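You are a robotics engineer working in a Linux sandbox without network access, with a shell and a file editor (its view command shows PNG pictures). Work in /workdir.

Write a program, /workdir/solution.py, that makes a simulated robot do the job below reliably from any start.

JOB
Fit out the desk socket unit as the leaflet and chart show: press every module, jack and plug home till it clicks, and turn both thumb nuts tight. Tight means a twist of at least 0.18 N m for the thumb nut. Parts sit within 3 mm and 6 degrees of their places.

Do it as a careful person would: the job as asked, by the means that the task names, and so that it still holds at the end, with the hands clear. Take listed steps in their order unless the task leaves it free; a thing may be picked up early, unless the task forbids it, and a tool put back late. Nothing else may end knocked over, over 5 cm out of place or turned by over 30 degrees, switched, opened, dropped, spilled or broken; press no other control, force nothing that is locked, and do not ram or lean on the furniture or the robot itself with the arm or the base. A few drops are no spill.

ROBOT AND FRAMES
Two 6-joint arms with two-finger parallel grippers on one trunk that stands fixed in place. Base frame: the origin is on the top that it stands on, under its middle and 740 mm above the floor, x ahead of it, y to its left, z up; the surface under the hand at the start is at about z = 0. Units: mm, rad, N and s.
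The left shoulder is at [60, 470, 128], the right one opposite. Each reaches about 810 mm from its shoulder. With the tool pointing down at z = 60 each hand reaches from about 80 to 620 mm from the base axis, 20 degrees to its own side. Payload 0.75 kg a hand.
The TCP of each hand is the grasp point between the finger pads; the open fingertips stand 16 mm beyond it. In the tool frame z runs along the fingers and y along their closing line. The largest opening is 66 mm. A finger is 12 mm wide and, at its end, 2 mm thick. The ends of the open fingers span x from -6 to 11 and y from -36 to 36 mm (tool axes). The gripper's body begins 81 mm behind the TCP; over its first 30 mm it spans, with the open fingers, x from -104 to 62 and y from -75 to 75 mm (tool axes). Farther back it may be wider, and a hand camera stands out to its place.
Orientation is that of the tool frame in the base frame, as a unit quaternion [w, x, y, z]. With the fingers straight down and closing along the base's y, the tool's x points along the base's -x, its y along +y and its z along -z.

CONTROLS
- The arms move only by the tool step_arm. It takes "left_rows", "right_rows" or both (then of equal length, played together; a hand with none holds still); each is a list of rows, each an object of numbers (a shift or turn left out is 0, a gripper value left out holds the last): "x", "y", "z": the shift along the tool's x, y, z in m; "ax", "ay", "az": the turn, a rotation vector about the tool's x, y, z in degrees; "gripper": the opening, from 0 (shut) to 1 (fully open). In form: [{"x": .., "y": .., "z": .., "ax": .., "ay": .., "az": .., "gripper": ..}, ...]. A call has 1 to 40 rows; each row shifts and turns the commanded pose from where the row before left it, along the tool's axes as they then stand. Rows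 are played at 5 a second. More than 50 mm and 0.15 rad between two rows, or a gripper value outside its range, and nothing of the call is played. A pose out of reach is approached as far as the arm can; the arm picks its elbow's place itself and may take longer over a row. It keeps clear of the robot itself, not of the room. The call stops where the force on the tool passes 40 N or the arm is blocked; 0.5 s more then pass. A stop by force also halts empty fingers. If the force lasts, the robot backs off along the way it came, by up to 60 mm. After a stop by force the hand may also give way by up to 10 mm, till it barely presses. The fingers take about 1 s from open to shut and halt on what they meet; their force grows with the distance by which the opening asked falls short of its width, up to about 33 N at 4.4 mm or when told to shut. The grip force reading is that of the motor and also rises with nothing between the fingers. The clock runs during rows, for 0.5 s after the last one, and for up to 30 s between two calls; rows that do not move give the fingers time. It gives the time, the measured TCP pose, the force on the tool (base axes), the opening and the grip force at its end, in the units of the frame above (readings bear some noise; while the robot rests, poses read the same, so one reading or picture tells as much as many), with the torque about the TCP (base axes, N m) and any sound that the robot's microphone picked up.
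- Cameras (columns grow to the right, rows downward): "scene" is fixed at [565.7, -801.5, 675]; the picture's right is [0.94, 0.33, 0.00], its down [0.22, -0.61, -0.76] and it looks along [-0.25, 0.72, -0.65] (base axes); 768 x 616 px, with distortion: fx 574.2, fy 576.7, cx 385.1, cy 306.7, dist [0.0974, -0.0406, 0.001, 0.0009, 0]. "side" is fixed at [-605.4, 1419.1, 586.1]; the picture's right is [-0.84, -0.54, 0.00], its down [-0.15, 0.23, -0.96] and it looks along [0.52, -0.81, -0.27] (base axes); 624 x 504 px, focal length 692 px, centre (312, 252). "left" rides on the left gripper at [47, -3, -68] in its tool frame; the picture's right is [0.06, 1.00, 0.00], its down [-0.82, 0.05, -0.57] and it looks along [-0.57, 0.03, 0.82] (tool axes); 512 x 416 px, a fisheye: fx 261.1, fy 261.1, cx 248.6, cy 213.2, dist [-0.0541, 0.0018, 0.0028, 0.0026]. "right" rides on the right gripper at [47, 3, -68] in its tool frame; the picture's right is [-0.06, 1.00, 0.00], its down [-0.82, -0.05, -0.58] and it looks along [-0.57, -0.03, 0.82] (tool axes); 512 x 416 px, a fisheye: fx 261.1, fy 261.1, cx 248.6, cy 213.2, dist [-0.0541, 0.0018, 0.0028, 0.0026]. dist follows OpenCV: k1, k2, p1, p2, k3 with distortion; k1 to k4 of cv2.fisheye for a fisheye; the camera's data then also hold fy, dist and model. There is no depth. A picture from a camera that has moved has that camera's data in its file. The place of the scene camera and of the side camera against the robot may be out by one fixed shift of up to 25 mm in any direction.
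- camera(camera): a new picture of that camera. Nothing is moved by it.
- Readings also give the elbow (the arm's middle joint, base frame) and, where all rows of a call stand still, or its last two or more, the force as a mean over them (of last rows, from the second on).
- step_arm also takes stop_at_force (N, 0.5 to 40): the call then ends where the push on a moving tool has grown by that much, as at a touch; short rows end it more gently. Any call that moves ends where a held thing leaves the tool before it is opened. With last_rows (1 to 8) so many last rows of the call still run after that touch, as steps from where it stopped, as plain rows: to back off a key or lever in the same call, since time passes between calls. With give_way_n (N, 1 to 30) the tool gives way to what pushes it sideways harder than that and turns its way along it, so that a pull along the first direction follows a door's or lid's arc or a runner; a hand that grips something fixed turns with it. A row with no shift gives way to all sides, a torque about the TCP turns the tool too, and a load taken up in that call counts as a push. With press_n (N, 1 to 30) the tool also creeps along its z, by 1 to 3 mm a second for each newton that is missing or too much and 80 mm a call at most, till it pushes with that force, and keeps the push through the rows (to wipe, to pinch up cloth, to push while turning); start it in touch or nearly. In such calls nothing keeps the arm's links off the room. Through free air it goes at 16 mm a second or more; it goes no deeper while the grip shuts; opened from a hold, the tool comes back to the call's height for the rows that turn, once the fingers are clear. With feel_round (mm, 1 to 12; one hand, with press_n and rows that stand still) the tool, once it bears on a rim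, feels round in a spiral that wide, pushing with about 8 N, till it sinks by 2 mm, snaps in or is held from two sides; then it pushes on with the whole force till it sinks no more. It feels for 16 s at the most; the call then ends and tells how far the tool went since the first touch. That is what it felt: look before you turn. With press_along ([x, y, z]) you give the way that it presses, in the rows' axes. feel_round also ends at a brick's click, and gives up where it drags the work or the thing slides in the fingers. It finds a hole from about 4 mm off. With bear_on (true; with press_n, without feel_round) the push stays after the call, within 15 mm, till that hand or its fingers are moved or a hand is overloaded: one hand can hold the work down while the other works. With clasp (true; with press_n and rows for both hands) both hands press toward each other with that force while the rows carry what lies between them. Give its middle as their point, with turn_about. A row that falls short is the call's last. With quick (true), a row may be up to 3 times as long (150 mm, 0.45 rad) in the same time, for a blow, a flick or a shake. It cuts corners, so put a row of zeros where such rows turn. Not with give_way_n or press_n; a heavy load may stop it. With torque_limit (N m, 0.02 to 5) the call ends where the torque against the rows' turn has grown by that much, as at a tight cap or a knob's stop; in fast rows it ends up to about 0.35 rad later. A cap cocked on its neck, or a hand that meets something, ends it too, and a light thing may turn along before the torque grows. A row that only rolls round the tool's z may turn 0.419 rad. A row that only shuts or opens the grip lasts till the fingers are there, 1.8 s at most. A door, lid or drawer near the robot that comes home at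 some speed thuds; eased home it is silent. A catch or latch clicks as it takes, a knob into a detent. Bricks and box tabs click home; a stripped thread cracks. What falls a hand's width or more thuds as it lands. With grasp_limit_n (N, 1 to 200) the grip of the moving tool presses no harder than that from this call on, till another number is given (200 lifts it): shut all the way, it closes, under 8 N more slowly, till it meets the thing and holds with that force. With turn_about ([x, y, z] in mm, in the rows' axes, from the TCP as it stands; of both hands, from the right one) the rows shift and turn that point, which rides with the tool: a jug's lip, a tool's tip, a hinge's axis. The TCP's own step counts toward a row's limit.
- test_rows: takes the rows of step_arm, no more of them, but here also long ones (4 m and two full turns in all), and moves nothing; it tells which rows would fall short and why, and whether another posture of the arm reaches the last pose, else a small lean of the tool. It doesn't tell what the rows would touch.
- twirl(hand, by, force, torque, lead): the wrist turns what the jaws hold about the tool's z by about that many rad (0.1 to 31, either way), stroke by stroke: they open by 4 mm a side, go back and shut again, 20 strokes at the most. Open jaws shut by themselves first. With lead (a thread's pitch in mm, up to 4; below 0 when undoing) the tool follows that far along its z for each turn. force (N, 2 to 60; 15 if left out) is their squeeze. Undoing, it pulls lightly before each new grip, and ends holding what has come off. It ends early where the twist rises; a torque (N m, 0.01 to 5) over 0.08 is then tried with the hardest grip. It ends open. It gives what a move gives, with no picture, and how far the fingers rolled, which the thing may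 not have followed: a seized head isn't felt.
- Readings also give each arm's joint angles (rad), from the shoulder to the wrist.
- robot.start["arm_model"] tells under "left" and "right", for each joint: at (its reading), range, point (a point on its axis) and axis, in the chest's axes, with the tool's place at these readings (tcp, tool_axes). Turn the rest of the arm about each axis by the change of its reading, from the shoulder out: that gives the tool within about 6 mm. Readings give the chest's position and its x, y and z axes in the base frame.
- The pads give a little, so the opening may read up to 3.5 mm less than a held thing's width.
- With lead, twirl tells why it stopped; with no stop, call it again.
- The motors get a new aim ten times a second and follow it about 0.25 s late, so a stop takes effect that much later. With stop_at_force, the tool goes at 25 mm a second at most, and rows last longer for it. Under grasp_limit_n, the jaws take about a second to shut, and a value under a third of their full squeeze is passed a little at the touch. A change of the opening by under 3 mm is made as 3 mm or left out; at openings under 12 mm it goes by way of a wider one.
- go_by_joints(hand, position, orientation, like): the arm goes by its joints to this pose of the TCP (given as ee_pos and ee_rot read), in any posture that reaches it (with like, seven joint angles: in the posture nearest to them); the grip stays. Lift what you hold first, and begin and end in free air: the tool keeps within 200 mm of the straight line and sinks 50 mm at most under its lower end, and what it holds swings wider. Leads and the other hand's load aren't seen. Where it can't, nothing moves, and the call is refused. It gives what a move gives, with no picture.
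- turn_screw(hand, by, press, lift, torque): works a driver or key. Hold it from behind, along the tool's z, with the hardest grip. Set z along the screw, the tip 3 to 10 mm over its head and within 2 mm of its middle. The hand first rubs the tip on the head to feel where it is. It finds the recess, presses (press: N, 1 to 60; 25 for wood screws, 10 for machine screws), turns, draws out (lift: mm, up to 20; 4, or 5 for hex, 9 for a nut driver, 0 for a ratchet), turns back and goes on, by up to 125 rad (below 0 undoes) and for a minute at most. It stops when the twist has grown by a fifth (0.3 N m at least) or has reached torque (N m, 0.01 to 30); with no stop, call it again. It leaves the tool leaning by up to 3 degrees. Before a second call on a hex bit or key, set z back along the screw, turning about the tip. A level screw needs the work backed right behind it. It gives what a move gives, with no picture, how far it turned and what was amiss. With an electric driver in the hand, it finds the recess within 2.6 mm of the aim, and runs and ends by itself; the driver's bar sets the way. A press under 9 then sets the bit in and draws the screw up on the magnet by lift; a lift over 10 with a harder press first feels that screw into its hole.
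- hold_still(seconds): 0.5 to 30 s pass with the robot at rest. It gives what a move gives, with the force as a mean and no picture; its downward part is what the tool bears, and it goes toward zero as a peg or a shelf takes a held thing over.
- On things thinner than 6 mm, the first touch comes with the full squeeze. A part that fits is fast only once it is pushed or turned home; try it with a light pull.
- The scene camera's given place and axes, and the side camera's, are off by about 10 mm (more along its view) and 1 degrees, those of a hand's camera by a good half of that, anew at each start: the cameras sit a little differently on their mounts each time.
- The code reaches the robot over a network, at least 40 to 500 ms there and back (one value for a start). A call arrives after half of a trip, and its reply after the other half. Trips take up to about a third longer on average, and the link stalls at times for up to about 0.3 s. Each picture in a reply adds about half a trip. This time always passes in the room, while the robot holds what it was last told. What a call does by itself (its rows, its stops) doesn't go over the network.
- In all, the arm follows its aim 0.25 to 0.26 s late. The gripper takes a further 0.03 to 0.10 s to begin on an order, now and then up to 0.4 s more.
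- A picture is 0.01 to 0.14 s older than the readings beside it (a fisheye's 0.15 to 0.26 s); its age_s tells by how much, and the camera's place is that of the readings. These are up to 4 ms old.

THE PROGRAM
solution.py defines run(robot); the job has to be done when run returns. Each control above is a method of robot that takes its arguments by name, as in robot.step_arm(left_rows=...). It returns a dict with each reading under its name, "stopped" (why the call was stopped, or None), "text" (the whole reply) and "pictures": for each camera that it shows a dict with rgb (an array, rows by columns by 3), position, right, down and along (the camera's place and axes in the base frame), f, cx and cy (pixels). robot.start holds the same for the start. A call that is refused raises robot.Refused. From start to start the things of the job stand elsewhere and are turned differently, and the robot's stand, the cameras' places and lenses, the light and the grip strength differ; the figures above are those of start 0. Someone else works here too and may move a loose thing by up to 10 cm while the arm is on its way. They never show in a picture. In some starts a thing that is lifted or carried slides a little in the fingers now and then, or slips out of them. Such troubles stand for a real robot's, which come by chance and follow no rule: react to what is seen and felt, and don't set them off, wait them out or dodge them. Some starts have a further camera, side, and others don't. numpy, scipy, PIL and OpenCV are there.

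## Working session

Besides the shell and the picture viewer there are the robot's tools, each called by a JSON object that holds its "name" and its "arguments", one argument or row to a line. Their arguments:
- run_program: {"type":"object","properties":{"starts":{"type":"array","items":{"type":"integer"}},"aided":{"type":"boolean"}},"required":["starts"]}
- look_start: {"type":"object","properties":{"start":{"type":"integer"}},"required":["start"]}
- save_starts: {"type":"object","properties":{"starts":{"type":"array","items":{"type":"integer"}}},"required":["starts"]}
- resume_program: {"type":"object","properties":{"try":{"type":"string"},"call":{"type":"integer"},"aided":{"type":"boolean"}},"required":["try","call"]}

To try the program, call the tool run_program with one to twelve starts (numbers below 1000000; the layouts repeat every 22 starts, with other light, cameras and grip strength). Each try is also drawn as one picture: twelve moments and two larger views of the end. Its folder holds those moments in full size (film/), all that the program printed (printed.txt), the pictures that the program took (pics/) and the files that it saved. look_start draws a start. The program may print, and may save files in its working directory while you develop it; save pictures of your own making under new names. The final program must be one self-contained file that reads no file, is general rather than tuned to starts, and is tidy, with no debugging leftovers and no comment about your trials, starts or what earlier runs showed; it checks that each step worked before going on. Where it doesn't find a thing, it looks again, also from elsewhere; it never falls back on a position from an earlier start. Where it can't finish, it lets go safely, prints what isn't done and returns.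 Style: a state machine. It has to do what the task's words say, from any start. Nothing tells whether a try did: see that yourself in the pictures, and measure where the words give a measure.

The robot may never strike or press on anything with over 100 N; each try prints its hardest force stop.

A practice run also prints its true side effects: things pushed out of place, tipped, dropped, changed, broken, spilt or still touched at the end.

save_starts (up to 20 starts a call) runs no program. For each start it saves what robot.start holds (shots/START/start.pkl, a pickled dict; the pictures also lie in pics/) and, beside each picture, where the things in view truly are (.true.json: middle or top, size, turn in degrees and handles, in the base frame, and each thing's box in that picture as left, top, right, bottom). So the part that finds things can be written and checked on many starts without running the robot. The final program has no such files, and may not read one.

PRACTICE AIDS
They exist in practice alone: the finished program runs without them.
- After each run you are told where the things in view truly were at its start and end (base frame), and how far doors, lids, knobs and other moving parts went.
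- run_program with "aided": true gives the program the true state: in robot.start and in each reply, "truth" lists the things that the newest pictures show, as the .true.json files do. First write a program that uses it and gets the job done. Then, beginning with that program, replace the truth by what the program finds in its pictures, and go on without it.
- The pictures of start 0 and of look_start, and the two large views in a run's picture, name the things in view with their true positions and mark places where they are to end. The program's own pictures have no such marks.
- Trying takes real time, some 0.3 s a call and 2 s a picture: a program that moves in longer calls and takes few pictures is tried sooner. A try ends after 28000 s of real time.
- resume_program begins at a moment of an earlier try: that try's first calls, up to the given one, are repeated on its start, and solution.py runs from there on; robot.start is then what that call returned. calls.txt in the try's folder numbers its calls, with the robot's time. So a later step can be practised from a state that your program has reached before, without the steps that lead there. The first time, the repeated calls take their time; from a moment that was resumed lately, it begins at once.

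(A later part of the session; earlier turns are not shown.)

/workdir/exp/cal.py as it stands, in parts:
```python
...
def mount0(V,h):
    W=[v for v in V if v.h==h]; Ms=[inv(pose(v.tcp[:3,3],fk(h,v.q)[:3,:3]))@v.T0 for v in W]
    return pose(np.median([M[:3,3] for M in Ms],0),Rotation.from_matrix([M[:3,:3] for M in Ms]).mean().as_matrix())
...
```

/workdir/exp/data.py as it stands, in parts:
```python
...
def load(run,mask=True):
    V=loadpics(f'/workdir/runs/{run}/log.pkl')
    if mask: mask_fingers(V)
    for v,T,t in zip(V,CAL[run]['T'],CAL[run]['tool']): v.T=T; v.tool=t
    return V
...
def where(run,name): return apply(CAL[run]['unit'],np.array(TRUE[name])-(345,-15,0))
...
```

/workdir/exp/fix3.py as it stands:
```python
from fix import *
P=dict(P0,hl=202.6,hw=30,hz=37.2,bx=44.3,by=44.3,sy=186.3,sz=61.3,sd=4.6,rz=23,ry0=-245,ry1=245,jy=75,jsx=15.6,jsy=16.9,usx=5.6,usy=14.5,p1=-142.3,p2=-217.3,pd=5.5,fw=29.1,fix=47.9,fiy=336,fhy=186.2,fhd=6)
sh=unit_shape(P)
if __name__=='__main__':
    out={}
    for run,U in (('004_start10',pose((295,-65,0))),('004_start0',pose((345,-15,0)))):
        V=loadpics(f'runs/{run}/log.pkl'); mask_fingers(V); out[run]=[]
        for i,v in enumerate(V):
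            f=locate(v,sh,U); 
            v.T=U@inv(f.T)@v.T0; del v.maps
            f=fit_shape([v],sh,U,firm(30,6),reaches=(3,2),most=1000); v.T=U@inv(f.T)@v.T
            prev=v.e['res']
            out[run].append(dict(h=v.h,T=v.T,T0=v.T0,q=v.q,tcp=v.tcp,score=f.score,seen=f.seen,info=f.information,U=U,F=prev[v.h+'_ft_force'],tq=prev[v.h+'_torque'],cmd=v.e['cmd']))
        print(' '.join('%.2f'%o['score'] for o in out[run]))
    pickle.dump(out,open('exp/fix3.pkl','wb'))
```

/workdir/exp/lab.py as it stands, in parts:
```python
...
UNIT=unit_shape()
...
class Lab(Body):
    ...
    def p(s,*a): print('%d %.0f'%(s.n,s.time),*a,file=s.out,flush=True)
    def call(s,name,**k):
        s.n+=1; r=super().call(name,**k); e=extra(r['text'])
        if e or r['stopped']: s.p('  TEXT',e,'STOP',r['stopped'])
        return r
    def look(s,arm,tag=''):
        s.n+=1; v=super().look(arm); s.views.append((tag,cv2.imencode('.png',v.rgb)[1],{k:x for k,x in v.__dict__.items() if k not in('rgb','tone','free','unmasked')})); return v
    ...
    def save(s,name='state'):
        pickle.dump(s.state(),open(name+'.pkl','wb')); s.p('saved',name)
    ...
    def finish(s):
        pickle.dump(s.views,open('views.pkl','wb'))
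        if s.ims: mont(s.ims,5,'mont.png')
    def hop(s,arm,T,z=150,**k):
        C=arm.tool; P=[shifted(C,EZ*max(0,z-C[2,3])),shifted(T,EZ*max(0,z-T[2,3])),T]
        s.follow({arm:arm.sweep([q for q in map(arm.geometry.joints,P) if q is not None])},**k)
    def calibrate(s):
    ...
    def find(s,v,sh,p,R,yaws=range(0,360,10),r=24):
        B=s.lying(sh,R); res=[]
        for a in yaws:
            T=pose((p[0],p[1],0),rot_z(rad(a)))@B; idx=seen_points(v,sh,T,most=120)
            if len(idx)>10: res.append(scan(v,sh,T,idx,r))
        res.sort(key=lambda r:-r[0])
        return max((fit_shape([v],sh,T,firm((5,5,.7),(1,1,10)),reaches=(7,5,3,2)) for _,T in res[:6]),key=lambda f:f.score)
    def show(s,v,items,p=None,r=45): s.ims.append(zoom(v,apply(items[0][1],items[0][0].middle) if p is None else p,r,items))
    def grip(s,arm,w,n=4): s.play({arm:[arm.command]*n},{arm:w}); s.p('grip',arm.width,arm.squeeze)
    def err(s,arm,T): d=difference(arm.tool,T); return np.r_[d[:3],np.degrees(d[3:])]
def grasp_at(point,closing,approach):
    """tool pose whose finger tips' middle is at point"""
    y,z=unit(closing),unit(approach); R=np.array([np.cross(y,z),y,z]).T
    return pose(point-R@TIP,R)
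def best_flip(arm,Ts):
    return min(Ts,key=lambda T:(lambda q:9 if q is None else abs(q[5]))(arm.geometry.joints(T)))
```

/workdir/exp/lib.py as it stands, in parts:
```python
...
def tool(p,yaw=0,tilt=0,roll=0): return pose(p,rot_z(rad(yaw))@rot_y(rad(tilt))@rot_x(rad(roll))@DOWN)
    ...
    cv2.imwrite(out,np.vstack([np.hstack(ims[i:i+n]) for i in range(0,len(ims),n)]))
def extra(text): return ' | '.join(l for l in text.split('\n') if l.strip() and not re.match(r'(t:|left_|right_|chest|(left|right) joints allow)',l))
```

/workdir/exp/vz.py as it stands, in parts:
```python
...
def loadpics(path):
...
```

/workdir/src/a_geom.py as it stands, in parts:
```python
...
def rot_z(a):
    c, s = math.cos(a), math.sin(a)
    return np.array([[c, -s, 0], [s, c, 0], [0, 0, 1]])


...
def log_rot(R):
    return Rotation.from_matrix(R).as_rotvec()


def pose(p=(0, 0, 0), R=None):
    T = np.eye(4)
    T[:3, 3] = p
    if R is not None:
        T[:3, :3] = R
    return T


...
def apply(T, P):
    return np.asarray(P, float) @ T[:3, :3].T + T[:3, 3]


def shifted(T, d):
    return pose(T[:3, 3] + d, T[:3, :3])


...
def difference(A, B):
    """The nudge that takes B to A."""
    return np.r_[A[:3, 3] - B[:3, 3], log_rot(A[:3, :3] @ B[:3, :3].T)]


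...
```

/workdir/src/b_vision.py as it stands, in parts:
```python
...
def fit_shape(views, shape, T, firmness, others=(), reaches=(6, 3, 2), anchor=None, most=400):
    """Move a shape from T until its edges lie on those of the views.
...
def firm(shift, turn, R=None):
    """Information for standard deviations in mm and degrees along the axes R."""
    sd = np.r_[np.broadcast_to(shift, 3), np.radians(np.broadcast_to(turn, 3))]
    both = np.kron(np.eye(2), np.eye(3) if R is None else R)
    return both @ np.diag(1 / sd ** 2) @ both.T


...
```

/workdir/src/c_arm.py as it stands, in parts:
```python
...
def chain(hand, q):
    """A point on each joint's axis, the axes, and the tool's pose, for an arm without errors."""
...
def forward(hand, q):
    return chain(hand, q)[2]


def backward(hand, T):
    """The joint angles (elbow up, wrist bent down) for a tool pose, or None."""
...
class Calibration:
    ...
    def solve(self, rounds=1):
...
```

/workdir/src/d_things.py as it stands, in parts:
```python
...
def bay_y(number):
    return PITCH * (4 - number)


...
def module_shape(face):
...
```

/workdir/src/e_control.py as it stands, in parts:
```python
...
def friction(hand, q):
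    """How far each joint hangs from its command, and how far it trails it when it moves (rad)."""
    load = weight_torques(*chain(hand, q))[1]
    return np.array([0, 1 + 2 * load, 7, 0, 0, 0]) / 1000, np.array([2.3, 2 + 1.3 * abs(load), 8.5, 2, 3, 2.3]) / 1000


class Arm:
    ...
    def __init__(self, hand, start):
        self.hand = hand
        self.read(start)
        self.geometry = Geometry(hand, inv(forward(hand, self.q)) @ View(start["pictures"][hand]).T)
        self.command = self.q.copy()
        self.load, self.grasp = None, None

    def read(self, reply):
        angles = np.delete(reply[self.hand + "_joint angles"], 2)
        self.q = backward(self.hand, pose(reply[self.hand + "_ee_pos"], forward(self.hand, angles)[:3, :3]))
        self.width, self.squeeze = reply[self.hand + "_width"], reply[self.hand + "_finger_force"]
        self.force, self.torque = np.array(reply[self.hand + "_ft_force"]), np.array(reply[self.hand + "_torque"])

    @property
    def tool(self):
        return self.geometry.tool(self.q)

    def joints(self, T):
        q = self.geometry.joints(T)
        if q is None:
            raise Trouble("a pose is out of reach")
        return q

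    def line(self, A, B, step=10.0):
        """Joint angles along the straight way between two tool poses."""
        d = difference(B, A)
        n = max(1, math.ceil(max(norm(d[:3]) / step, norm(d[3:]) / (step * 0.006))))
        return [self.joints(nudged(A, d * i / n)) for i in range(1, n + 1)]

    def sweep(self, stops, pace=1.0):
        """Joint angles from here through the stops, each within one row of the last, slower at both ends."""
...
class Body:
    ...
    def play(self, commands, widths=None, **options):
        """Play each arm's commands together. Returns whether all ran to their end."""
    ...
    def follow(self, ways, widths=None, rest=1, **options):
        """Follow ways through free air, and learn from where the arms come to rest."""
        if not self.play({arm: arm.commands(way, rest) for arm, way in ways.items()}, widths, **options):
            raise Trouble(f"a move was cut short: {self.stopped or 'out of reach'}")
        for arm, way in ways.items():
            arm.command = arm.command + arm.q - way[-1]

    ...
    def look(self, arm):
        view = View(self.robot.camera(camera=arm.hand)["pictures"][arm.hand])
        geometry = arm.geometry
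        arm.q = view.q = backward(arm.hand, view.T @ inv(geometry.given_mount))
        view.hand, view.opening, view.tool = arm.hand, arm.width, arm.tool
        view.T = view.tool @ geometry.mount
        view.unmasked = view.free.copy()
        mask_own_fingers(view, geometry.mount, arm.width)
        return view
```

```bash
cd /workdir; cat > /tmp/a.py <<'E'
import sys; sys.path.insert(0,'/workdir/exp')
from cal import *
np.set_printoptions(precision=1)
for run in ('004_start10','008_start0'):
  V=loadpics(f'runs/{run}/log.pkl')
  for h in HANDS:
    W=[v for v in V if v.h==h][:45]; M=mount0(V,h)
    qc=np.array([backward(h,v.T0@inv(M)) for v in W]); qr=np.array([v.q for v in W]); qe=np.array([backward(h,v.tcp) for v in W])
    ok=np.abs(qc-qr).max(1)<.05; D=(qc-qr)[ok]*1000; mv=np.sign(np.diff(qr,axis=0,prepend=qr[:1]))[ok]
    print(run,h,'mean',D.mean(0),'sd',D.std(0),'ee-joint sd',((qe-qr)[ok]*1000).std(0),'corr with last move',np.array([np.corrcoef(D[:,j],mv[:,j])[0,1] for j in range(6)]))
    if run[:3]=='004' and h=='left':
        for a,b in zip(D[:14],qr[ok]): print('   ',a,b*1000)
    x=qr[ok]*1000
    for j in range(6):
        steps=np.arange(1.2,6,.0005); sc=np.abs(np.exp(2j*np.pi*x[:,j][:,None]/steps).mean(0)); print('  j%d step %.3f (%.2f)'%(j,steps[sc.argmax()],sc.max()),end='')
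    print()
E
python /tmp/a.py
```

```text
004_start10 left mean [ 0.9 -4.2  5.7  0.5 -2.4  0.8] sd [1.3 2.3 3.9 1.1 2.  1.9] ee-joint sd [0.7 1.  1.4 1.1 1.3 1. ] corr with last move [-0.  -0.2 -0.2 -0.  -0.1 -0.1]
    [ 2.2 -2.6  3.3 -0.2 -1.3  3.5] [1257.  557. 1157. -260. 1438. -578.]
    [ 2.  -2.   3.7 -0.2 -1.2  3.4] [1274.  405. 1386.  -98. 1424. -159.]
    [ 0.1 -4.7  6.9  1.1 -1.8 -0.7] [1129.  400. 1351.  -28. 1312. 1979.]
    [ 2.1 -1.9  2.6  0.7 -0.5  0.7] [ 986.  -23. 1655.   94. 1497.  435.]
    [ 0.8 -7.2 13.7  3.5 -5.9  4.6] [1152.  579.  949.   -2. 1737. 2649.]
    [ 2.5 -3.6  3.5 -0.7 -2.   1.9] [1101.   23. 1676.  236. 1580.  106.]
    [-1.2 -5.3  4.4  0.9 -1.  -1.4] [1339.  374. 1264. -178. 1384. 2147.]
    [-0.3 -2.3  3.9  0.  -2.  -0.2] [1267.  525. 1124.  -66. 1573. 1244.]
    [ 3.5 -4.1  3.3 -1.3 -2.3  4.7] [1044. -134. 1963. -162. 1229. -768.]
    [-0.2 -3.3  3.5  0.5 -1.5  1.5] [ 981.  117. 1632. -187. 1557.  354.]
    [-0.1 -3.7  4.  -0.9 -2.2  0.1] [1025.  710.  609.  -75. 1953.  649.]
    [-0.6 -6.8  9.1  0.7 -2.3  0. ] [1009.  283. 1340.    0. 1759. 2325.]
    [-0.2 -6.7  8.   1.6 -2.6 -0.9] [ 649.  442. 1353.  255. 1606. 1663.]
    [ 0.9 -5.5  7.2 -1.4 -3.1  1.6] [ 937. -194. 1841.    0. 1400. 1836.]
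  j0 step 2.340 (0.60)  j1 step 3.084 (0.50)  j2 step 2.696 (0.53)  j3 step 2.340 (0.69)  j4 step 5.435 (0.50)  j5 step 1.745 (0.61)
004_start10 right mean [-1.8 -0.1 -0.  -1.   1.  -1.8] sd [0.9 1.3 1.8 1.1 1.  1. ] ee-joint sd [1.  0.9 1.  1.1 1.3 1.5] corr with last move [ 0.  -0.1  0.2  0.2  0.   0.4]
  j0 step 2.340 (0.61)  j1 step 2.340 (0.65)  j2 step 3.213 (0.58)  j3 step 1.746 (0.54)  j4 step 5.510 (0.49)  j5 step 2.549 (0.68)
008_start0 left mean [ 2.1  0.6 -1.9 -1.2 -0.5  2.7] sd [1.2 2.2 3.2 0.9 1.5 1.4] ee-joint sd [0.8 0.7 0.7 1.1 1.2 1.2] corr with last move [ 0.2 -0.1 -0.1 -0.2  0.   0.2]
  j0 step 2.342 (0.56)  j1 step 2.340 (0.74)  j2 step 2.342 (0.56)  j3 step 2.136 (0.58)  j4 step 1.744 (0.55)  j5 step 2.342 (0.69)
008_start0 right mean [ 2.9  0.4 -1.4 -2.  -0.2  4.1] sd [1.4 1.7 2.5 1.6 1.8 2. ] ee-joint sd [0.7 0.7 0.9 1.2 1.4 1.2] corr with last move [-0.   0.1  0.3 -0.2  0.   0.1]
  j0 step 2.342 (0.60)  j1 step 2.340 (0.59)  j2 step 2.342 (0.54)  j3 step 2.341 (0.59)  j4 step 2.342 (0.51)  j5 step 2.341 (0.55)
```

```bash
cd /workdir; cat > /tmp/a.py <<'E'
import sys; sys.path.insert(0,'/workdir/exp')
from cal import *
from scipy.optimize import least_squares
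np.set_printoptions(precision=2)
for run in ('004_start10','004_start0','008_start0'):
  V=loadpics(f'runs/{run}/log.pkl')
  for h in HANDS:
    W=[v for v in V if v.h==h][:54]; M=mount0(V,h)
    # tcp position in camera frame + base offset
    A=np.concatenate([np.c_[v.T0[:3,:3],np.eye(3)] for v in W]); b=np.concatenate([v.tcp[:3,3]-v.T0[:3,3] for v in W]); x=np.linalg.lstsq(A,b,rcond=None)[0]; r=(A@x-b).reshape(-1,3)
    Rm=Rotation.from_matrix([forward(h,v.q)[:3,:3].T@v.T0[:3,:3] for v in W]).mean().as_matrix()
    print(run,h,'mount',-Rm@x[:3],np.degrees(log_rot(Rm)),'base off',x[3:],'res',r.std(0))
E
python /tmp/a.py
```

```text
004_start10 left mount [ 47.06  -2.77 -68.4 ] [-28.11 -26.51  83.53] base off [ 0.98 -0.14 -0.97] res [0.19 0.14 0.17]
004_start10 right mount [ 47.13   2.93 -68.43] [-26.88 -28.61  90.22] base off [-1.01  0.38 -0.52] res [0.23 0.18 0.18]
004_start0 left mount [ 46.97  -2.91 -68.65] [-28.13 -26.43  83.6 ] base off [-0.04  1.27 -0.93] res [0.2  0.22 0.16]
004_start0 right mount [ 47.18   2.88 -68.32] [-26.91 -28.6   90.23] base off [-0.19 -1.15 -0.77] res [0.17 0.14 0.19]
008_start0 left mount [ 47.21  -2.97 -68.35] [-28.18 -26.5   83.55] base off [ 0.    1.26 -1.23] res [0.14 0.17 0.26]
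008_start0 right mount [ 47.06   2.83 -68.57] [-26.9  -28.59  90.24] base off [-0.23 -1.18 -0.49] res [0.16 0.14 0.21]
```

```bash
cd /workdir
cat > solution.py <<'E'
import sys; sys.path.insert(0,'/workdir/exp')
from lab import *
def run(robot):
    s=Lab(robot,pose((345,-15,0))); A=[s.L,s.R]; log=[]
    T={s.L:tool((340,100,130),-90),s.R:tool((340,-230,130),90)}
    s.follow({a:a.sweep([a.joints(T[a])]) for a in A}); s.follow({a:a.sweep([a.joints(T[a])]) for a in A})
    q0={a:a.joints(T[a]) for a in A}; hang={a:friction(a.hand,q0[a])[0] for a in A}; tr={a:friction(a.hand,q0[a])[1] for a in A}
    def rec(tag): log.append((tag,s.time,[(a.q.copy(),forward(a.hand,a.q)[:3,3],a.command.copy(),q0[a],a.force) for a in A]))
    for js in ((0,1),(2,0)):
        s.play({a:[q0[a]-hang[a]-np.eye(6)[j]*k for k in (.03,.03,.015,0)] for a,j in zip(A,js)})
        for i in range(22):
            s.play({a:[q0[a]-hang[a]+np.eye(6)[j]*.0005*i] for a,j in zip(A,js)}); rec(('ramp',js))
    d={}
    for a in A:
        c=q0[a]-a.joints(shifted(T[a],EZ*12)); s.p(c*1000); d[a]=np.where(c<-.002,-1,1)
    for name,back,ks,relax in (('small',.008,(1,1,.6,.25,0,0),1),('big',.025,(1,1,.6,.25,0,0),1),('bigslow',.025,(1,1,1,.7,.45,.25,.1,.03,0,0,0),1),('bigslow-norelax',.025,(1,1,1,.7,.45,.25,.1,.03,0,0,0),0)):
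        for i in range(6):
            s.play({a:[q0[a]-hang[a]+d[a]*(-back*k+tr[a]*(-1 if k==1 else 1)) for k in ks]+[q0[a]-hang[a]]*relax for a in A}); rec((name,))
            if i>=4: s.call('hold_still',seconds=1.0); rec((name,'hold'))
    pickle.dump(log,open('log.pkl','wb'))
E
```

```text
(no output)
```

{"name": "run_program", "arguments": {
  "starts": [0],
  "aided": true
}}

```text
start 0: the program ran to its end; ended at 152 s after 80 calls; force stops 0; side effects: none; picture: runs/011_start0/film.png
truly, at the start (base frame, mm): top frame middle [445.0, -15.0, 17.0], turned -90.0 degrees; switch module middle [444.0, -270.0, 24.0], turned -92.0 degrees; socket module middle [434.0, 233.0, 21.0], turned 162.0 degrees; socket module middle [464.0, -457.0, 21.0], turned 51.0 degrees; charging module middle [73.0, 151.0, 21.0], turned -139.0 degrees; jack carrier middle [453.0, -371.0, 21.0], turned -135.0 degrees; jack carrier middle [415.0, 333.0, 21.0], turned 125.0 degrees; blank module middle [104.0, 253.0, 21.0], turned -152.0 degrees; network jack middle [339.0, 371.0, 9.0], turned 66.0 degrees; video jack middle [292.0, 197.0, 9.0], turned 101.0 degrees; network jack middle [198.0, 174.0, 9.0], turned 64.0 degrees; audio jack middle [142.0, -95.0, 9.0], turned -145.0 degrees; memory stick middle [235.0, 5.0, 40.0], turned -90.0 degrees; receiver dongle middle [283.0, -248.0, 4.0], turned 116.0 degrees; video dongle middle [235.0, -95.0, 50.0], turned -90.0 degrees; phone charger middle [322.0, -352.0, 12.0], turned 32.0 degrees
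truly, at the end (base frame, mm): top frame middle [445.0, -15.0, 17.0], turned -90.0 degrees; switch module middle [444.0, -270.0, 24.0], turned -92.0 degrees; socket module middle [434.0, 233.0, 21.0], turned 162.0 degrees; socket module middle [464.0, -457.0, 21.0], turned 51.0 degrees; charging module middle [73.0, 151.0, 21.0], turned -139.0 degrees; jack carrier middle [453.0, -371.0, 21.0], turned -135.0 degrees; jack carrier middle [415.0, 333.0, 21.0], turned 125.0 degrees; blank module middle [104.0, 253.0, 21.0], turned -152.0 degrees; network jack middle [339.0, 371.0, 9.0], turned 66.0 degrees; video jack middle [292.0, 197.0, 9.0], turned 101.0 degrees; network jack middle [198.0, 174.0, 9.0], turned 64.0 degrees; audio jack middle [142.0, -95.0, 9.0], turned -145.0 degrees; memory stick middle [235.0, 5.0, 40.0], turned -90.0 degrees; receiver dongle middle [283.0, -248.0, 4.0], turned 116.0 degrees; video dongle middle [235.0, -95.0, 50.0], turned -90.0 degrees; phone charger middle [322.0, -352.0, 12.0], turned 32.0 degrees
```

```bash
cd /workdir; cat runs/011_start0/log.txt; cat > /tmp/a.py <<'E'
import sys; sys.path.insert(0,'/workdir/exp')
from lib import *
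L=pickle.load(open('runs/011_start0/log.pkl','rb'))
for js in ((0,1),(2,0)):
    E=[e for e in L if e[0]==('ramp',js)]
    for k,h in enumerate(HANDS):
        p,a,T=chain(h,E[0][2][k][0]); J=np.cross(a[js[k]],T[:3,3]-p[js[k]])
        print(h,js[k],np.array([(e[2][k][1]-E[0][2][k][1])@J/(J@J)*1000 for e in E]).round(1).tolist())
for e in L:
    if e[0][0]!='ramp': print(e[0],*[(e[2][k][1]-forward(h,e[2][k][3])[:3,3]).round(1) for k,h in enumerate(HANDS)])
E
python /tmp/a.py
```

```text
48 65 [  0.     6.87  29.75   0.   -36.63   0.  ]
48 65 [  0.    11.39  27.17   0.   -38.56  -0.  ]
left 0 [0.0, -0.0, 0.3, 0.4, 0.4, 0.5, 0.8, 1.0, 3.9, 4.0, 4.1, 4.3, 4.5, 4.5, 4.6, 4.5, 7.1, 7.3, 7.3, 7.4, 7.6, 10.3]
right 1 [0.0, 0.5, 0.6, 0.8, 0.8, 1.1, 1.1, 1.1, 1.4, 1.4, 1.7, 2.2, 3.0, 3.3, 3.9, 4.1, 6.0, 6.0, 6.0, 6.3, 6.3, 6.6]
left 2 [0.0, 0.8, 1.1, 1.7, 3.9, 4.5, 4.9, 5.3, 10.6, 11.0, 11.3, 11.4, 11.9, 12.2, 12.0, 12.3, 13.4, 14.4, 14.8, 15.2, 15.3, 15.7]
right 0 [0.0, 0.2, 0.4, 0.6, 0.6, 1.4, 1.4, 1.4, 1.7, 1.7, 2.4, 3.2, 4.0, 4.2, 6.5, 6.5, 6.7, 6.7, 6.9, 7.0, 7.2, 7.2]
('small',) [0.2 1.8 3. ] [-0.2 -1.4 -0.2]
('small',) [0.2 2.2 2.1] [ 1.6 -0.9  0.3]
('small',) [0.6 1.8 2.8] [ 1.4 -1.  -0.5]
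('small',) [0.6 2.2 2. ] [ 1.2 -0.8 -0.4]
('small',) [0.2 0.9 2. ] [ 1.2 -0.3 -0.4]
('small', 'hold') [0.3 0.8 2.2] [ 1.2 -0.3 -0.3]
('small',) [-0.1  1.4  1.4] [ 0.7 -1.  -1.2]
('small', 'hold') [0.  1.2 1.7] [ 0.8 -0.9 -1. ]
('big',) [-0.5  1.5  2.1] [ 1.4 -0.1 -0.9]
('big',) [0.5 0.8 3.1] [ 1.7  0.  -0.4]
('big',) [-0.2  1.7  1.9] [ 2.1 -0.5 -1. ]
('big',) [0.5 2.4 2.2] [ 1.5 -0.7 -0.8]
('big',) [ 0.9 -0.   1.7] [ 1.1 -0.2 -0.3]
('big', 'hold') [0.9 0.  1.8] [1.4 0.  0.3]
('big',) [0.6 1.8 1.9] [ 1.3 -0.5 -0.2]
('big', 'hold') [0.6 1.7 2.1] [ 1.3 -0.4 -0.1]
('bigslow',) [-1.   1.2  0.9] [ 0.8  0.  -1.2]
('bigslow',) [-0.3  0.6  1.9] [ 0.   0.4 -0.9]
('bigslow',) [-0.4  1.8  2.3] [ 0.2 -0.5 -0.4]
('bigslow',) [-0.1  0.8  1. ] [ 0.1 -0.4 -0.6]
('bigslow',) [-1.1  1.3  1.8] [-0.8  1.5  0.3]
('bigslow', 'hold') [-1.   1.1  2. ] [-0.7  1.6  0.3]
('bigslow',) [-0.7  1.8  2.3] [ 0.3  0.5 -0.6]
('bigslow', 'hold') [-0.8  1.8  2.6] [ 0.3  0.5 -0.4]
('bigslow-norelax',) [-0.5  1.8  1.1] [ 0.4  0.1 -0.5]
('bigslow-norelax',) [-0.   1.9  0.9] [0.7 0.3 0.3]
('bigslow-norelax',) [-1.1  1.3  1.7] [-0.1  0.2 -1.2]
('bigslow-norelax',) [-0.3  0.9  1.7] [-0.4  0.5 -0.5]
('bigslow-norelax',) [-1.7  1.3  0. ] [-0.2  0.3 -0.8]
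('bigslow-norelax', 'hold') [-1.7  1.2 -0.1] [-0.3  0.2 -1. ]
('bigslow-norelax',) [-1.3  2.1 -0.3] [ 0.8 -0.4 -0.2]
('bigslow-norelax', 'hold') [-1.5  2.1 -0.6] [ 0.5 -0.5 -0.6]
```

```bash
cd /workdir
python - <<'E'
s=open('src/e_control.py').read()
s=s.replace('''        self.hand = hand
        self.read(start)
''','''        self.hand = hand
        self.offset, self.offset_sums = np.zeros(6), (np.eye(6) * 0.02, np.zeros(6))
        self.read(start)
''')
s=s.replace('''        self.q = backward(self.hand, pose(reply[self.hand + "_ee_pos"], forward(self.hand, angles)[:3, :3]))
''','''        self.reading = pose(reply[self.hand + "_ee_pos"], forward(self.hand, angles)[:3, :3])
        self.q = backward(self.hand, shifted(self.reading, self.offset[:3] + self.reading[:3, :3] @ self.offset[3:]))
''')
s=s.replace('''    @property
    def tool(self):''','''    def read_picture(self, view):
        """Take the finer pose that comes with a picture, and learn how the plain readings differ from it."""
        T = view.T @ inv(self.geometry.given_mount)
        self.q = backward(self.hand, T)
        A, gap = np.c_[np.eye(3), T[:3, :3]], T[:3, 3] - self.reading[:3, 3]
        if norm(gap - A @ self.offset) < 4:
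            self.offset_sums = self.offset_sums[0] + A.T @ A, self.offset_sums[1] + A.T @ gap
            self.offset = np.linalg.solve(*self.offset_sums)

    @property
    def tool(self):''')
s=s.replace('''        arm.q = view.q = backward(arm.hand, view.T @ inv(geometry.given_mount))
        view.hand, view.opening, view.tool = arm.hand, arm.width, arm.tool
''','''        arm.read_picture(view)
        view.hand, view.q, view.opening, view.tool = arm.hand, arm.q, arm.width, arm.tool
''')
open('src/e_control.py','w').write(s)
s=open('exp/lib.py').read()
s=s.replace("(t:|left_|","(t:|stops so far|left_|")
open('exp/lib.py','w').write(s)
E
cat >> exp/lab.py <<'E'
def pick(s,arm,sh,p,R,yaws,point,axis,opening=66,z=85,appr=None):
    s.hop(arm,tool((p[0],p[1],z)),widths={arm:opening}); v=s.look(arm); f=s.find(v,sh,p,R,yaws); P=f.T
    gs=lambda P:[grasp_at(apply(P,point),g*P[:3,axis],-EZ+P[:3,axis]*P[2,axis]) for g in (1,-1)]
    G=best_flip(arm,gs(P)); H=shifted(G,EZ*22); s.hop(arm,H,z)
    v=s.look(arm); f=fit_shape([v],sh,P,firm((3,3,1),(1,1,3))); s.p('refit %.2f'%f.score,f.T[:3,3]); P=f.T
    G=min(gs(P),key=lambda T:norm(T-G))
    s.follow({arm:arm.line(arm.tool,G,7)}); s.p('down err',s.err(arm,G)); s.grip(arm,0); A=inv(arm.tool)@P
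    s.follow({arm:arm.line(arm.tool,shifted(G,EZ*70),20)}); v=s.look(arm)
    f=fit_shape([v],sh,v.tool@A,firm((2,1,1.5),(1,5,1),v.tool[:3,:3])); B=inv(v.tool)@f.T; d=difference(B,A); s.p('in hand %.2f'%f.score,d[:3],np.degrees(d[3:]),arm.width); s.show(v,[(sh,f.T)],r=sh.radius*1.2)
    return B
def insert(s,arm,sh,B,seat,depth,host=None,off=(0,0),press=20,feel=3,show=True):
    seat=min([seat,seat@pose(R=rot_z(np.pi))],key=lambda S:(lambda q:9 if q is None else abs(q[5]))(arm.geometry.joints(S@inv(B))))
    s.hop(arm,shifted(seat,EZ*(depth+10))@inv(B),130)
    v=s.look(arm); f=fit_shape([v],sh,v.tool@B,firm((1,.5,1),(.5,2,.5),v.tool[:3,:3])); B=inv(v.tool)@f.T
    hs,H0=host or (UNIT,s.U)
    u=fit_shape([v],hs,H0,firm((1,1,.6),(.15,.15,.15 if host is None else 2)),[(sh,f.T)]); S=u.T@inv(H0)@seat; s.p('hover %.2f %.2f'%(f.score,u.score),(S-seat)[:3,3])
    if show: s.show(v,[(sh,f.T),(hs,u.T)],r=sh.radius*1.6)
    over=shifted(S,EZ*(depth+2)+(*off,0))@inv(B); s.follow({arm:arm.line(arm.tool,over,3)}); s.p('over',(arm.tool@B)[:3,3]-S[:3,3],arm.force)
    t=s.time; s.play({arm:[arm.command]*3},press_n=press,feel_round=feel); s.p('felt %.1f s'%(s.time-t),(arm.tool@B)[:3,3]-S[:3,3],arm.force,arm.width)
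    return B,S,u
def check(s,arm,sh,B,S,hs,u,opening=66):
    arm.command=arm.q-friction(arm.hand,arm.q)[0]
    s.grip(arm,opening); P=arm.tool@B; s.follow({arm:arm.line(arm.tool,shifted(arm.tool,EZ*40),20)}); s.p('up',arm.tool[:3,3],arm.force)
    v=s.look(arm); u2=fit_shape([v],hs,u.T,firm(.6,.15),[(sh,P)]); f=max((fit_shape([v],sh,shifted(P,EZ*dz),firm(3,2),[(hs,u2.T)]) for dz in (0,4,8)),key=lambda f:f.score); d=difference(f.T,u2.T@inv(u.T)@S); s.p('after %.2f'%f.score,d[:3],np.degrees(d[3:])); s.show(v,[(sh,f.T),(hs,u2.T)],r=sh.radius*1.6)
    return f.T
E
cat > solution.py <<'E'
import sys; sys.path.insert(0,'/workdir/exp')
from lab import *
def run(robot):
    s=Lab(robot,pose((345,-15,0)))
    try:
        s.calibrate(); s.save('cal'); s.p(s.L.offset,s.R.offset)
        W=lambda x,y: apply(s.U,(x-345,y+15,0))
        for arm,face,p,bay,off in ((s.R,'carrier',(453,-371),5,(0,0)),(s.R,'socket',(464,-457),3,(1.5,0)),(s.L,'socket',(434,233),2,(1.5,1.5)),(s.L,'carrier',(415,333),1,(0,0))):
            sh=module_shape(face); B=pick(s,arm,sh,W(*p),np.eye(3),range(0,180,10),(0,0,32.5),0)
            if bay==3: bay=7
            B,S,u=insert(s,arm,sh,B,s.U@pose((0,bay_y(bay),8)),30,off=off,press=22,show=False); check(s,arm,sh,B,S,UNIT,u)
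            s.hop(arm,tool((260,380*SIDE[arm.hand],220))); s.save('bay%d'%bay)
    finally: s.finish()
E
```

```text
(no output)
```

{"name": "run_program", "arguments": {
  "starts": [0],
  "aided": true
}}

```text
start 0: the program ran to its end; ended at 255 s after 92 calls; force stops 0; side effects: none; picture: runs/012_start0/film.png
truly, at the start (base frame, mm): top frame middle [445.0, -15.0, 17.0], turned -90.0 degrees; switch module middle [444.0, -270.0, 24.0], turned -92.0 degrees; socket module middle [434.0, 233.0, 21.0], turned 162.0 degrees; socket module middle [464.0, -457.0, 21.0], turned 51.0 degrees; charging module middle [73.0, 151.0, 21.0], turned -139.0 degrees; jack carrier middle [453.0, -371.0, 21.0], turned -135.0 degrees; jack carrier middle [415.0, 333.0, 21.0], turned 125.0 degrees; blank module middle [104.0, 253.0, 21.0], turned -152.0 degrees; network jack middle [339.0, 371.0, 9.0], turned 66.0 degrees; video jack middle [292.0, 197.0, 9.0], turned 101.0 degrees; network jack middle [198.0, 174.0, 9.0], turned 64.0 degrees; audio jack middle [142.0, -95.0, 9.0], turned -145.0 degrees; memory stick middle [235.0, 5.0, 40.0], turned -90.0 degrees; receiver dongle middle [283.0, -248.0, 4.0], turned 116.0 degrees; video dongle middle [235.0, -95.0, 50.0], turned -90.0 degrees; phone charger middle [322.0, -352.0, 12.0], turned 32.0 degrees
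truly, at the end (base frame, mm): top frame middle [445.0, -15.0, 17.0], turned -90.0 degrees; switch module middle [444.0, -270.0, 24.0], turned -92.0 degrees; socket module middle [345.0, 81.0, 29.0], turned 90.0 degrees; socket module middle [344.0, -159.0, 47.0], turned 90.0 degrees; charging module middle [73.0, 151.0, 21.0], turned -139.0 degrees; jack carrier middle [345.0, -63.0, 29.0], turned -90.0 degrees; jack carrier middle [345.0, 129.0, 29.0], turned 89.0 degrees; blank module middle [104.0, 253.0, 21.0], turned -152.0 degrees; network jack middle [339.0, 371.0, 9.0], turned 66.0 degrees; video jack middle [292.0, 197.0, 9.0], turned 101.0 degrees; network jack middle [198.0, 174.0, 9.0], turned 64.0 degrees; audio jack middle [142.0, -95.0, 9.0], turned -145.0 degrees; memory stick middle [235.0, 5.0, 40.0], turned -90.0 degrees; receiver dongle middle [283.0, -248.0, 4.0], turned 116.0 degrees; video dongle middle [235.0, -95.0, 50.0], turned -90.0 degrees; phone charger middle [322.0, -352.0, 12.0], turned 32.0 degrees
```

```bash
cd /workdir; tail -n +15 runs/012_start0/log.txt | cut -c1-400; head -40 runs/012_start0/calls.txt | tail -14 | cut -c1-120
```

```text
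28 82 unit [345.2  -10.84   0.  ]
28 82 saved cal
28 82 [ 0.1  -1.04  1.85 -0.26  1.06  1.72] [ 0.15  1.12  0.76 -0.2  -1.29  0.99]
32 90 refit 0.66 [ 457.34 -364.41    0.72]
33 93 down err [-1.3  -0.83 -0.39 -0.11  0.24 -0.36]
34 95 grip 45.7 32.8
36 98 in hand 0.66 [-0.48  1.05 -0.01] [ 0.08 -0.2   0.23] 45.7
38 103 hover 0.59 0.71 [-0.53  0.66 -0.96]
39 105 over [ 0.07 -2.15 32.17] [ 0.2 -0.4 -1.9]
40 112   TEXT the right tool went since the first touch: [-1.6, 0.3, -30.5] | heard: snap | stopped in row 3 (right hand): it sank and bears again, or is held from two sides; the commanded pose is now the measured one STOP stopped in row 3 (right hand): it sank and bears again, or is held from two sides; the commanded pose is now the measured one
40 112 felt 7.0 s [ 0.41  1.29 -0.68] [2.5 0.8 6. ] 45.7
41 114 grip 65.9 0.1
42 116 up [346.39 -59.55  90.74] [-0.6 -0.9 -0.7]
43 116 after 0.74 [ 0.7  -0.04 -0.13] [-0.53 -1.08 -0.01]
44 122 saved bay5
48 130 refit 0.64 [ 469.8  -450.75    0.28]
49 133 down err [-0.78  0.54 -0.46  0.03  0.17  0.03]
50 135 grip 46.1 32.5
52 137 in hand 0.62 [-0.17  1.67 -0.2 ] [ 0.05 -0.05 -0.15] 46.1
54 142 hover 0.54 0.61 [-0.17  0.72  0.03]
55 146 over [ 1.58  0.02 32.06] [ 0.3  0.6 -1.1]
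56 164   TEXT the right tool went since the first touch: [0.2, 1.4, 0.1] STOP None
56 164 felt 18.1 s [ 3.35  3.24 29.77] [ -7.9 -10.6  10.6] 46.1
57 166 grip 65.9 0.1
58 168 up [ 352.04 -143.66  110.25] [ 1.   0.1 -0.4]
59 168 after 0.19 [ 2.53  5.71 27.48] [ 0.61 -0.56 -0.38]
60 173 saved bay7
64 180 refit 0.62 [432.4  237.49   0.74]
65 183 down err [ 0.81  0.22 -0.05  0.19 -0.13 -0.17]
66 185 grip 46.1 32.2
68 188 in hand 0.52 [ 0.34 -0.23  0.25] [-0.01  0.42  0.11] 46.1
70 192 hover 0.48 0.57 [-0.09 -1.09  0.2 ]
71 196 over [-0.6   0.94 31.35] [-0.8  0.8 -0.3]
72 202   TEXT the left tool went since the first touch: [-0.8, 0.7, -29.5] | heard: snap | stopped in row 3 (left hand): it sank and bears again, or is held from two sides; the commanded pose is now the measured one STOP stopped in row 3 (left hand): it sank and bears again, or is held from two sides; the commanded pose is now the measured one
72 202 felt 6.1 s [-0.53  0.33  0.06] [0.1 0.7 2.5] 46.1
73 204 grip 65.9 0.0
74 206 up [345.1   79.77  90.71] [ 0.4 -1.  -0.3]
75 206 after 0.65 [-0.17 -0.11  0.57] [-0.53  0.07 -0.03]
76 211 saved bay2
80 219 refit 0.66 [412.16 337.37   0.51]
81 222 down err [0.44 0.95 0.21 0.16 0.15 0.14]
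82 224 grip 45.7 32.6
84 227 in hand 0.49 [-0.15 -0.04 -0.38] [ 0.23 -0.16  0.12] 45.7
86 231 hover 0.58 0.52 [-0.2  -0.42  0.04]
87 234 over [ 0.6   1.57 31.53] [-2.7  2.3 -2.5]
88 245   TEXT the left tool went since the first touch: [-3.5, 0.9, -31.2] | stopped in row 3 (left hand): it sank and bears again, or is held from two sides; the commanded pose is now the measured one STOP stopped in row 3 (left hand): it sank and bears again, or is held from two sides; the commanded pose is now the measured one
88 245 felt 11.2 s [-0.62 -0.59 -0.58] [-0.5 -0.3  0.8] 45.7
89 247 grip 65.9 0.1
90 249 up [343.98 130.87  91.05] [ 0.8 -1.7 -0.8]
91 249 after 0.73 [-0.27  0.13  0.42] [ 0.44  0.07 -0.49]
92 255 saved bay1
27 76.8 s camera
28 82.4 s step_arm
29 85.9 s step_arm
30 86.5 s camera
31 90.2 s step_arm
32 90.7 s camera
33 93.2 s step_arm
34 95.4 s step_arm
35 97.7 s step_arm
36 98.3 s camera
37 102.6 s step_arm
38 103.1 s camera
39 105.4 s step_arm
40 112.4 s step_arm
```

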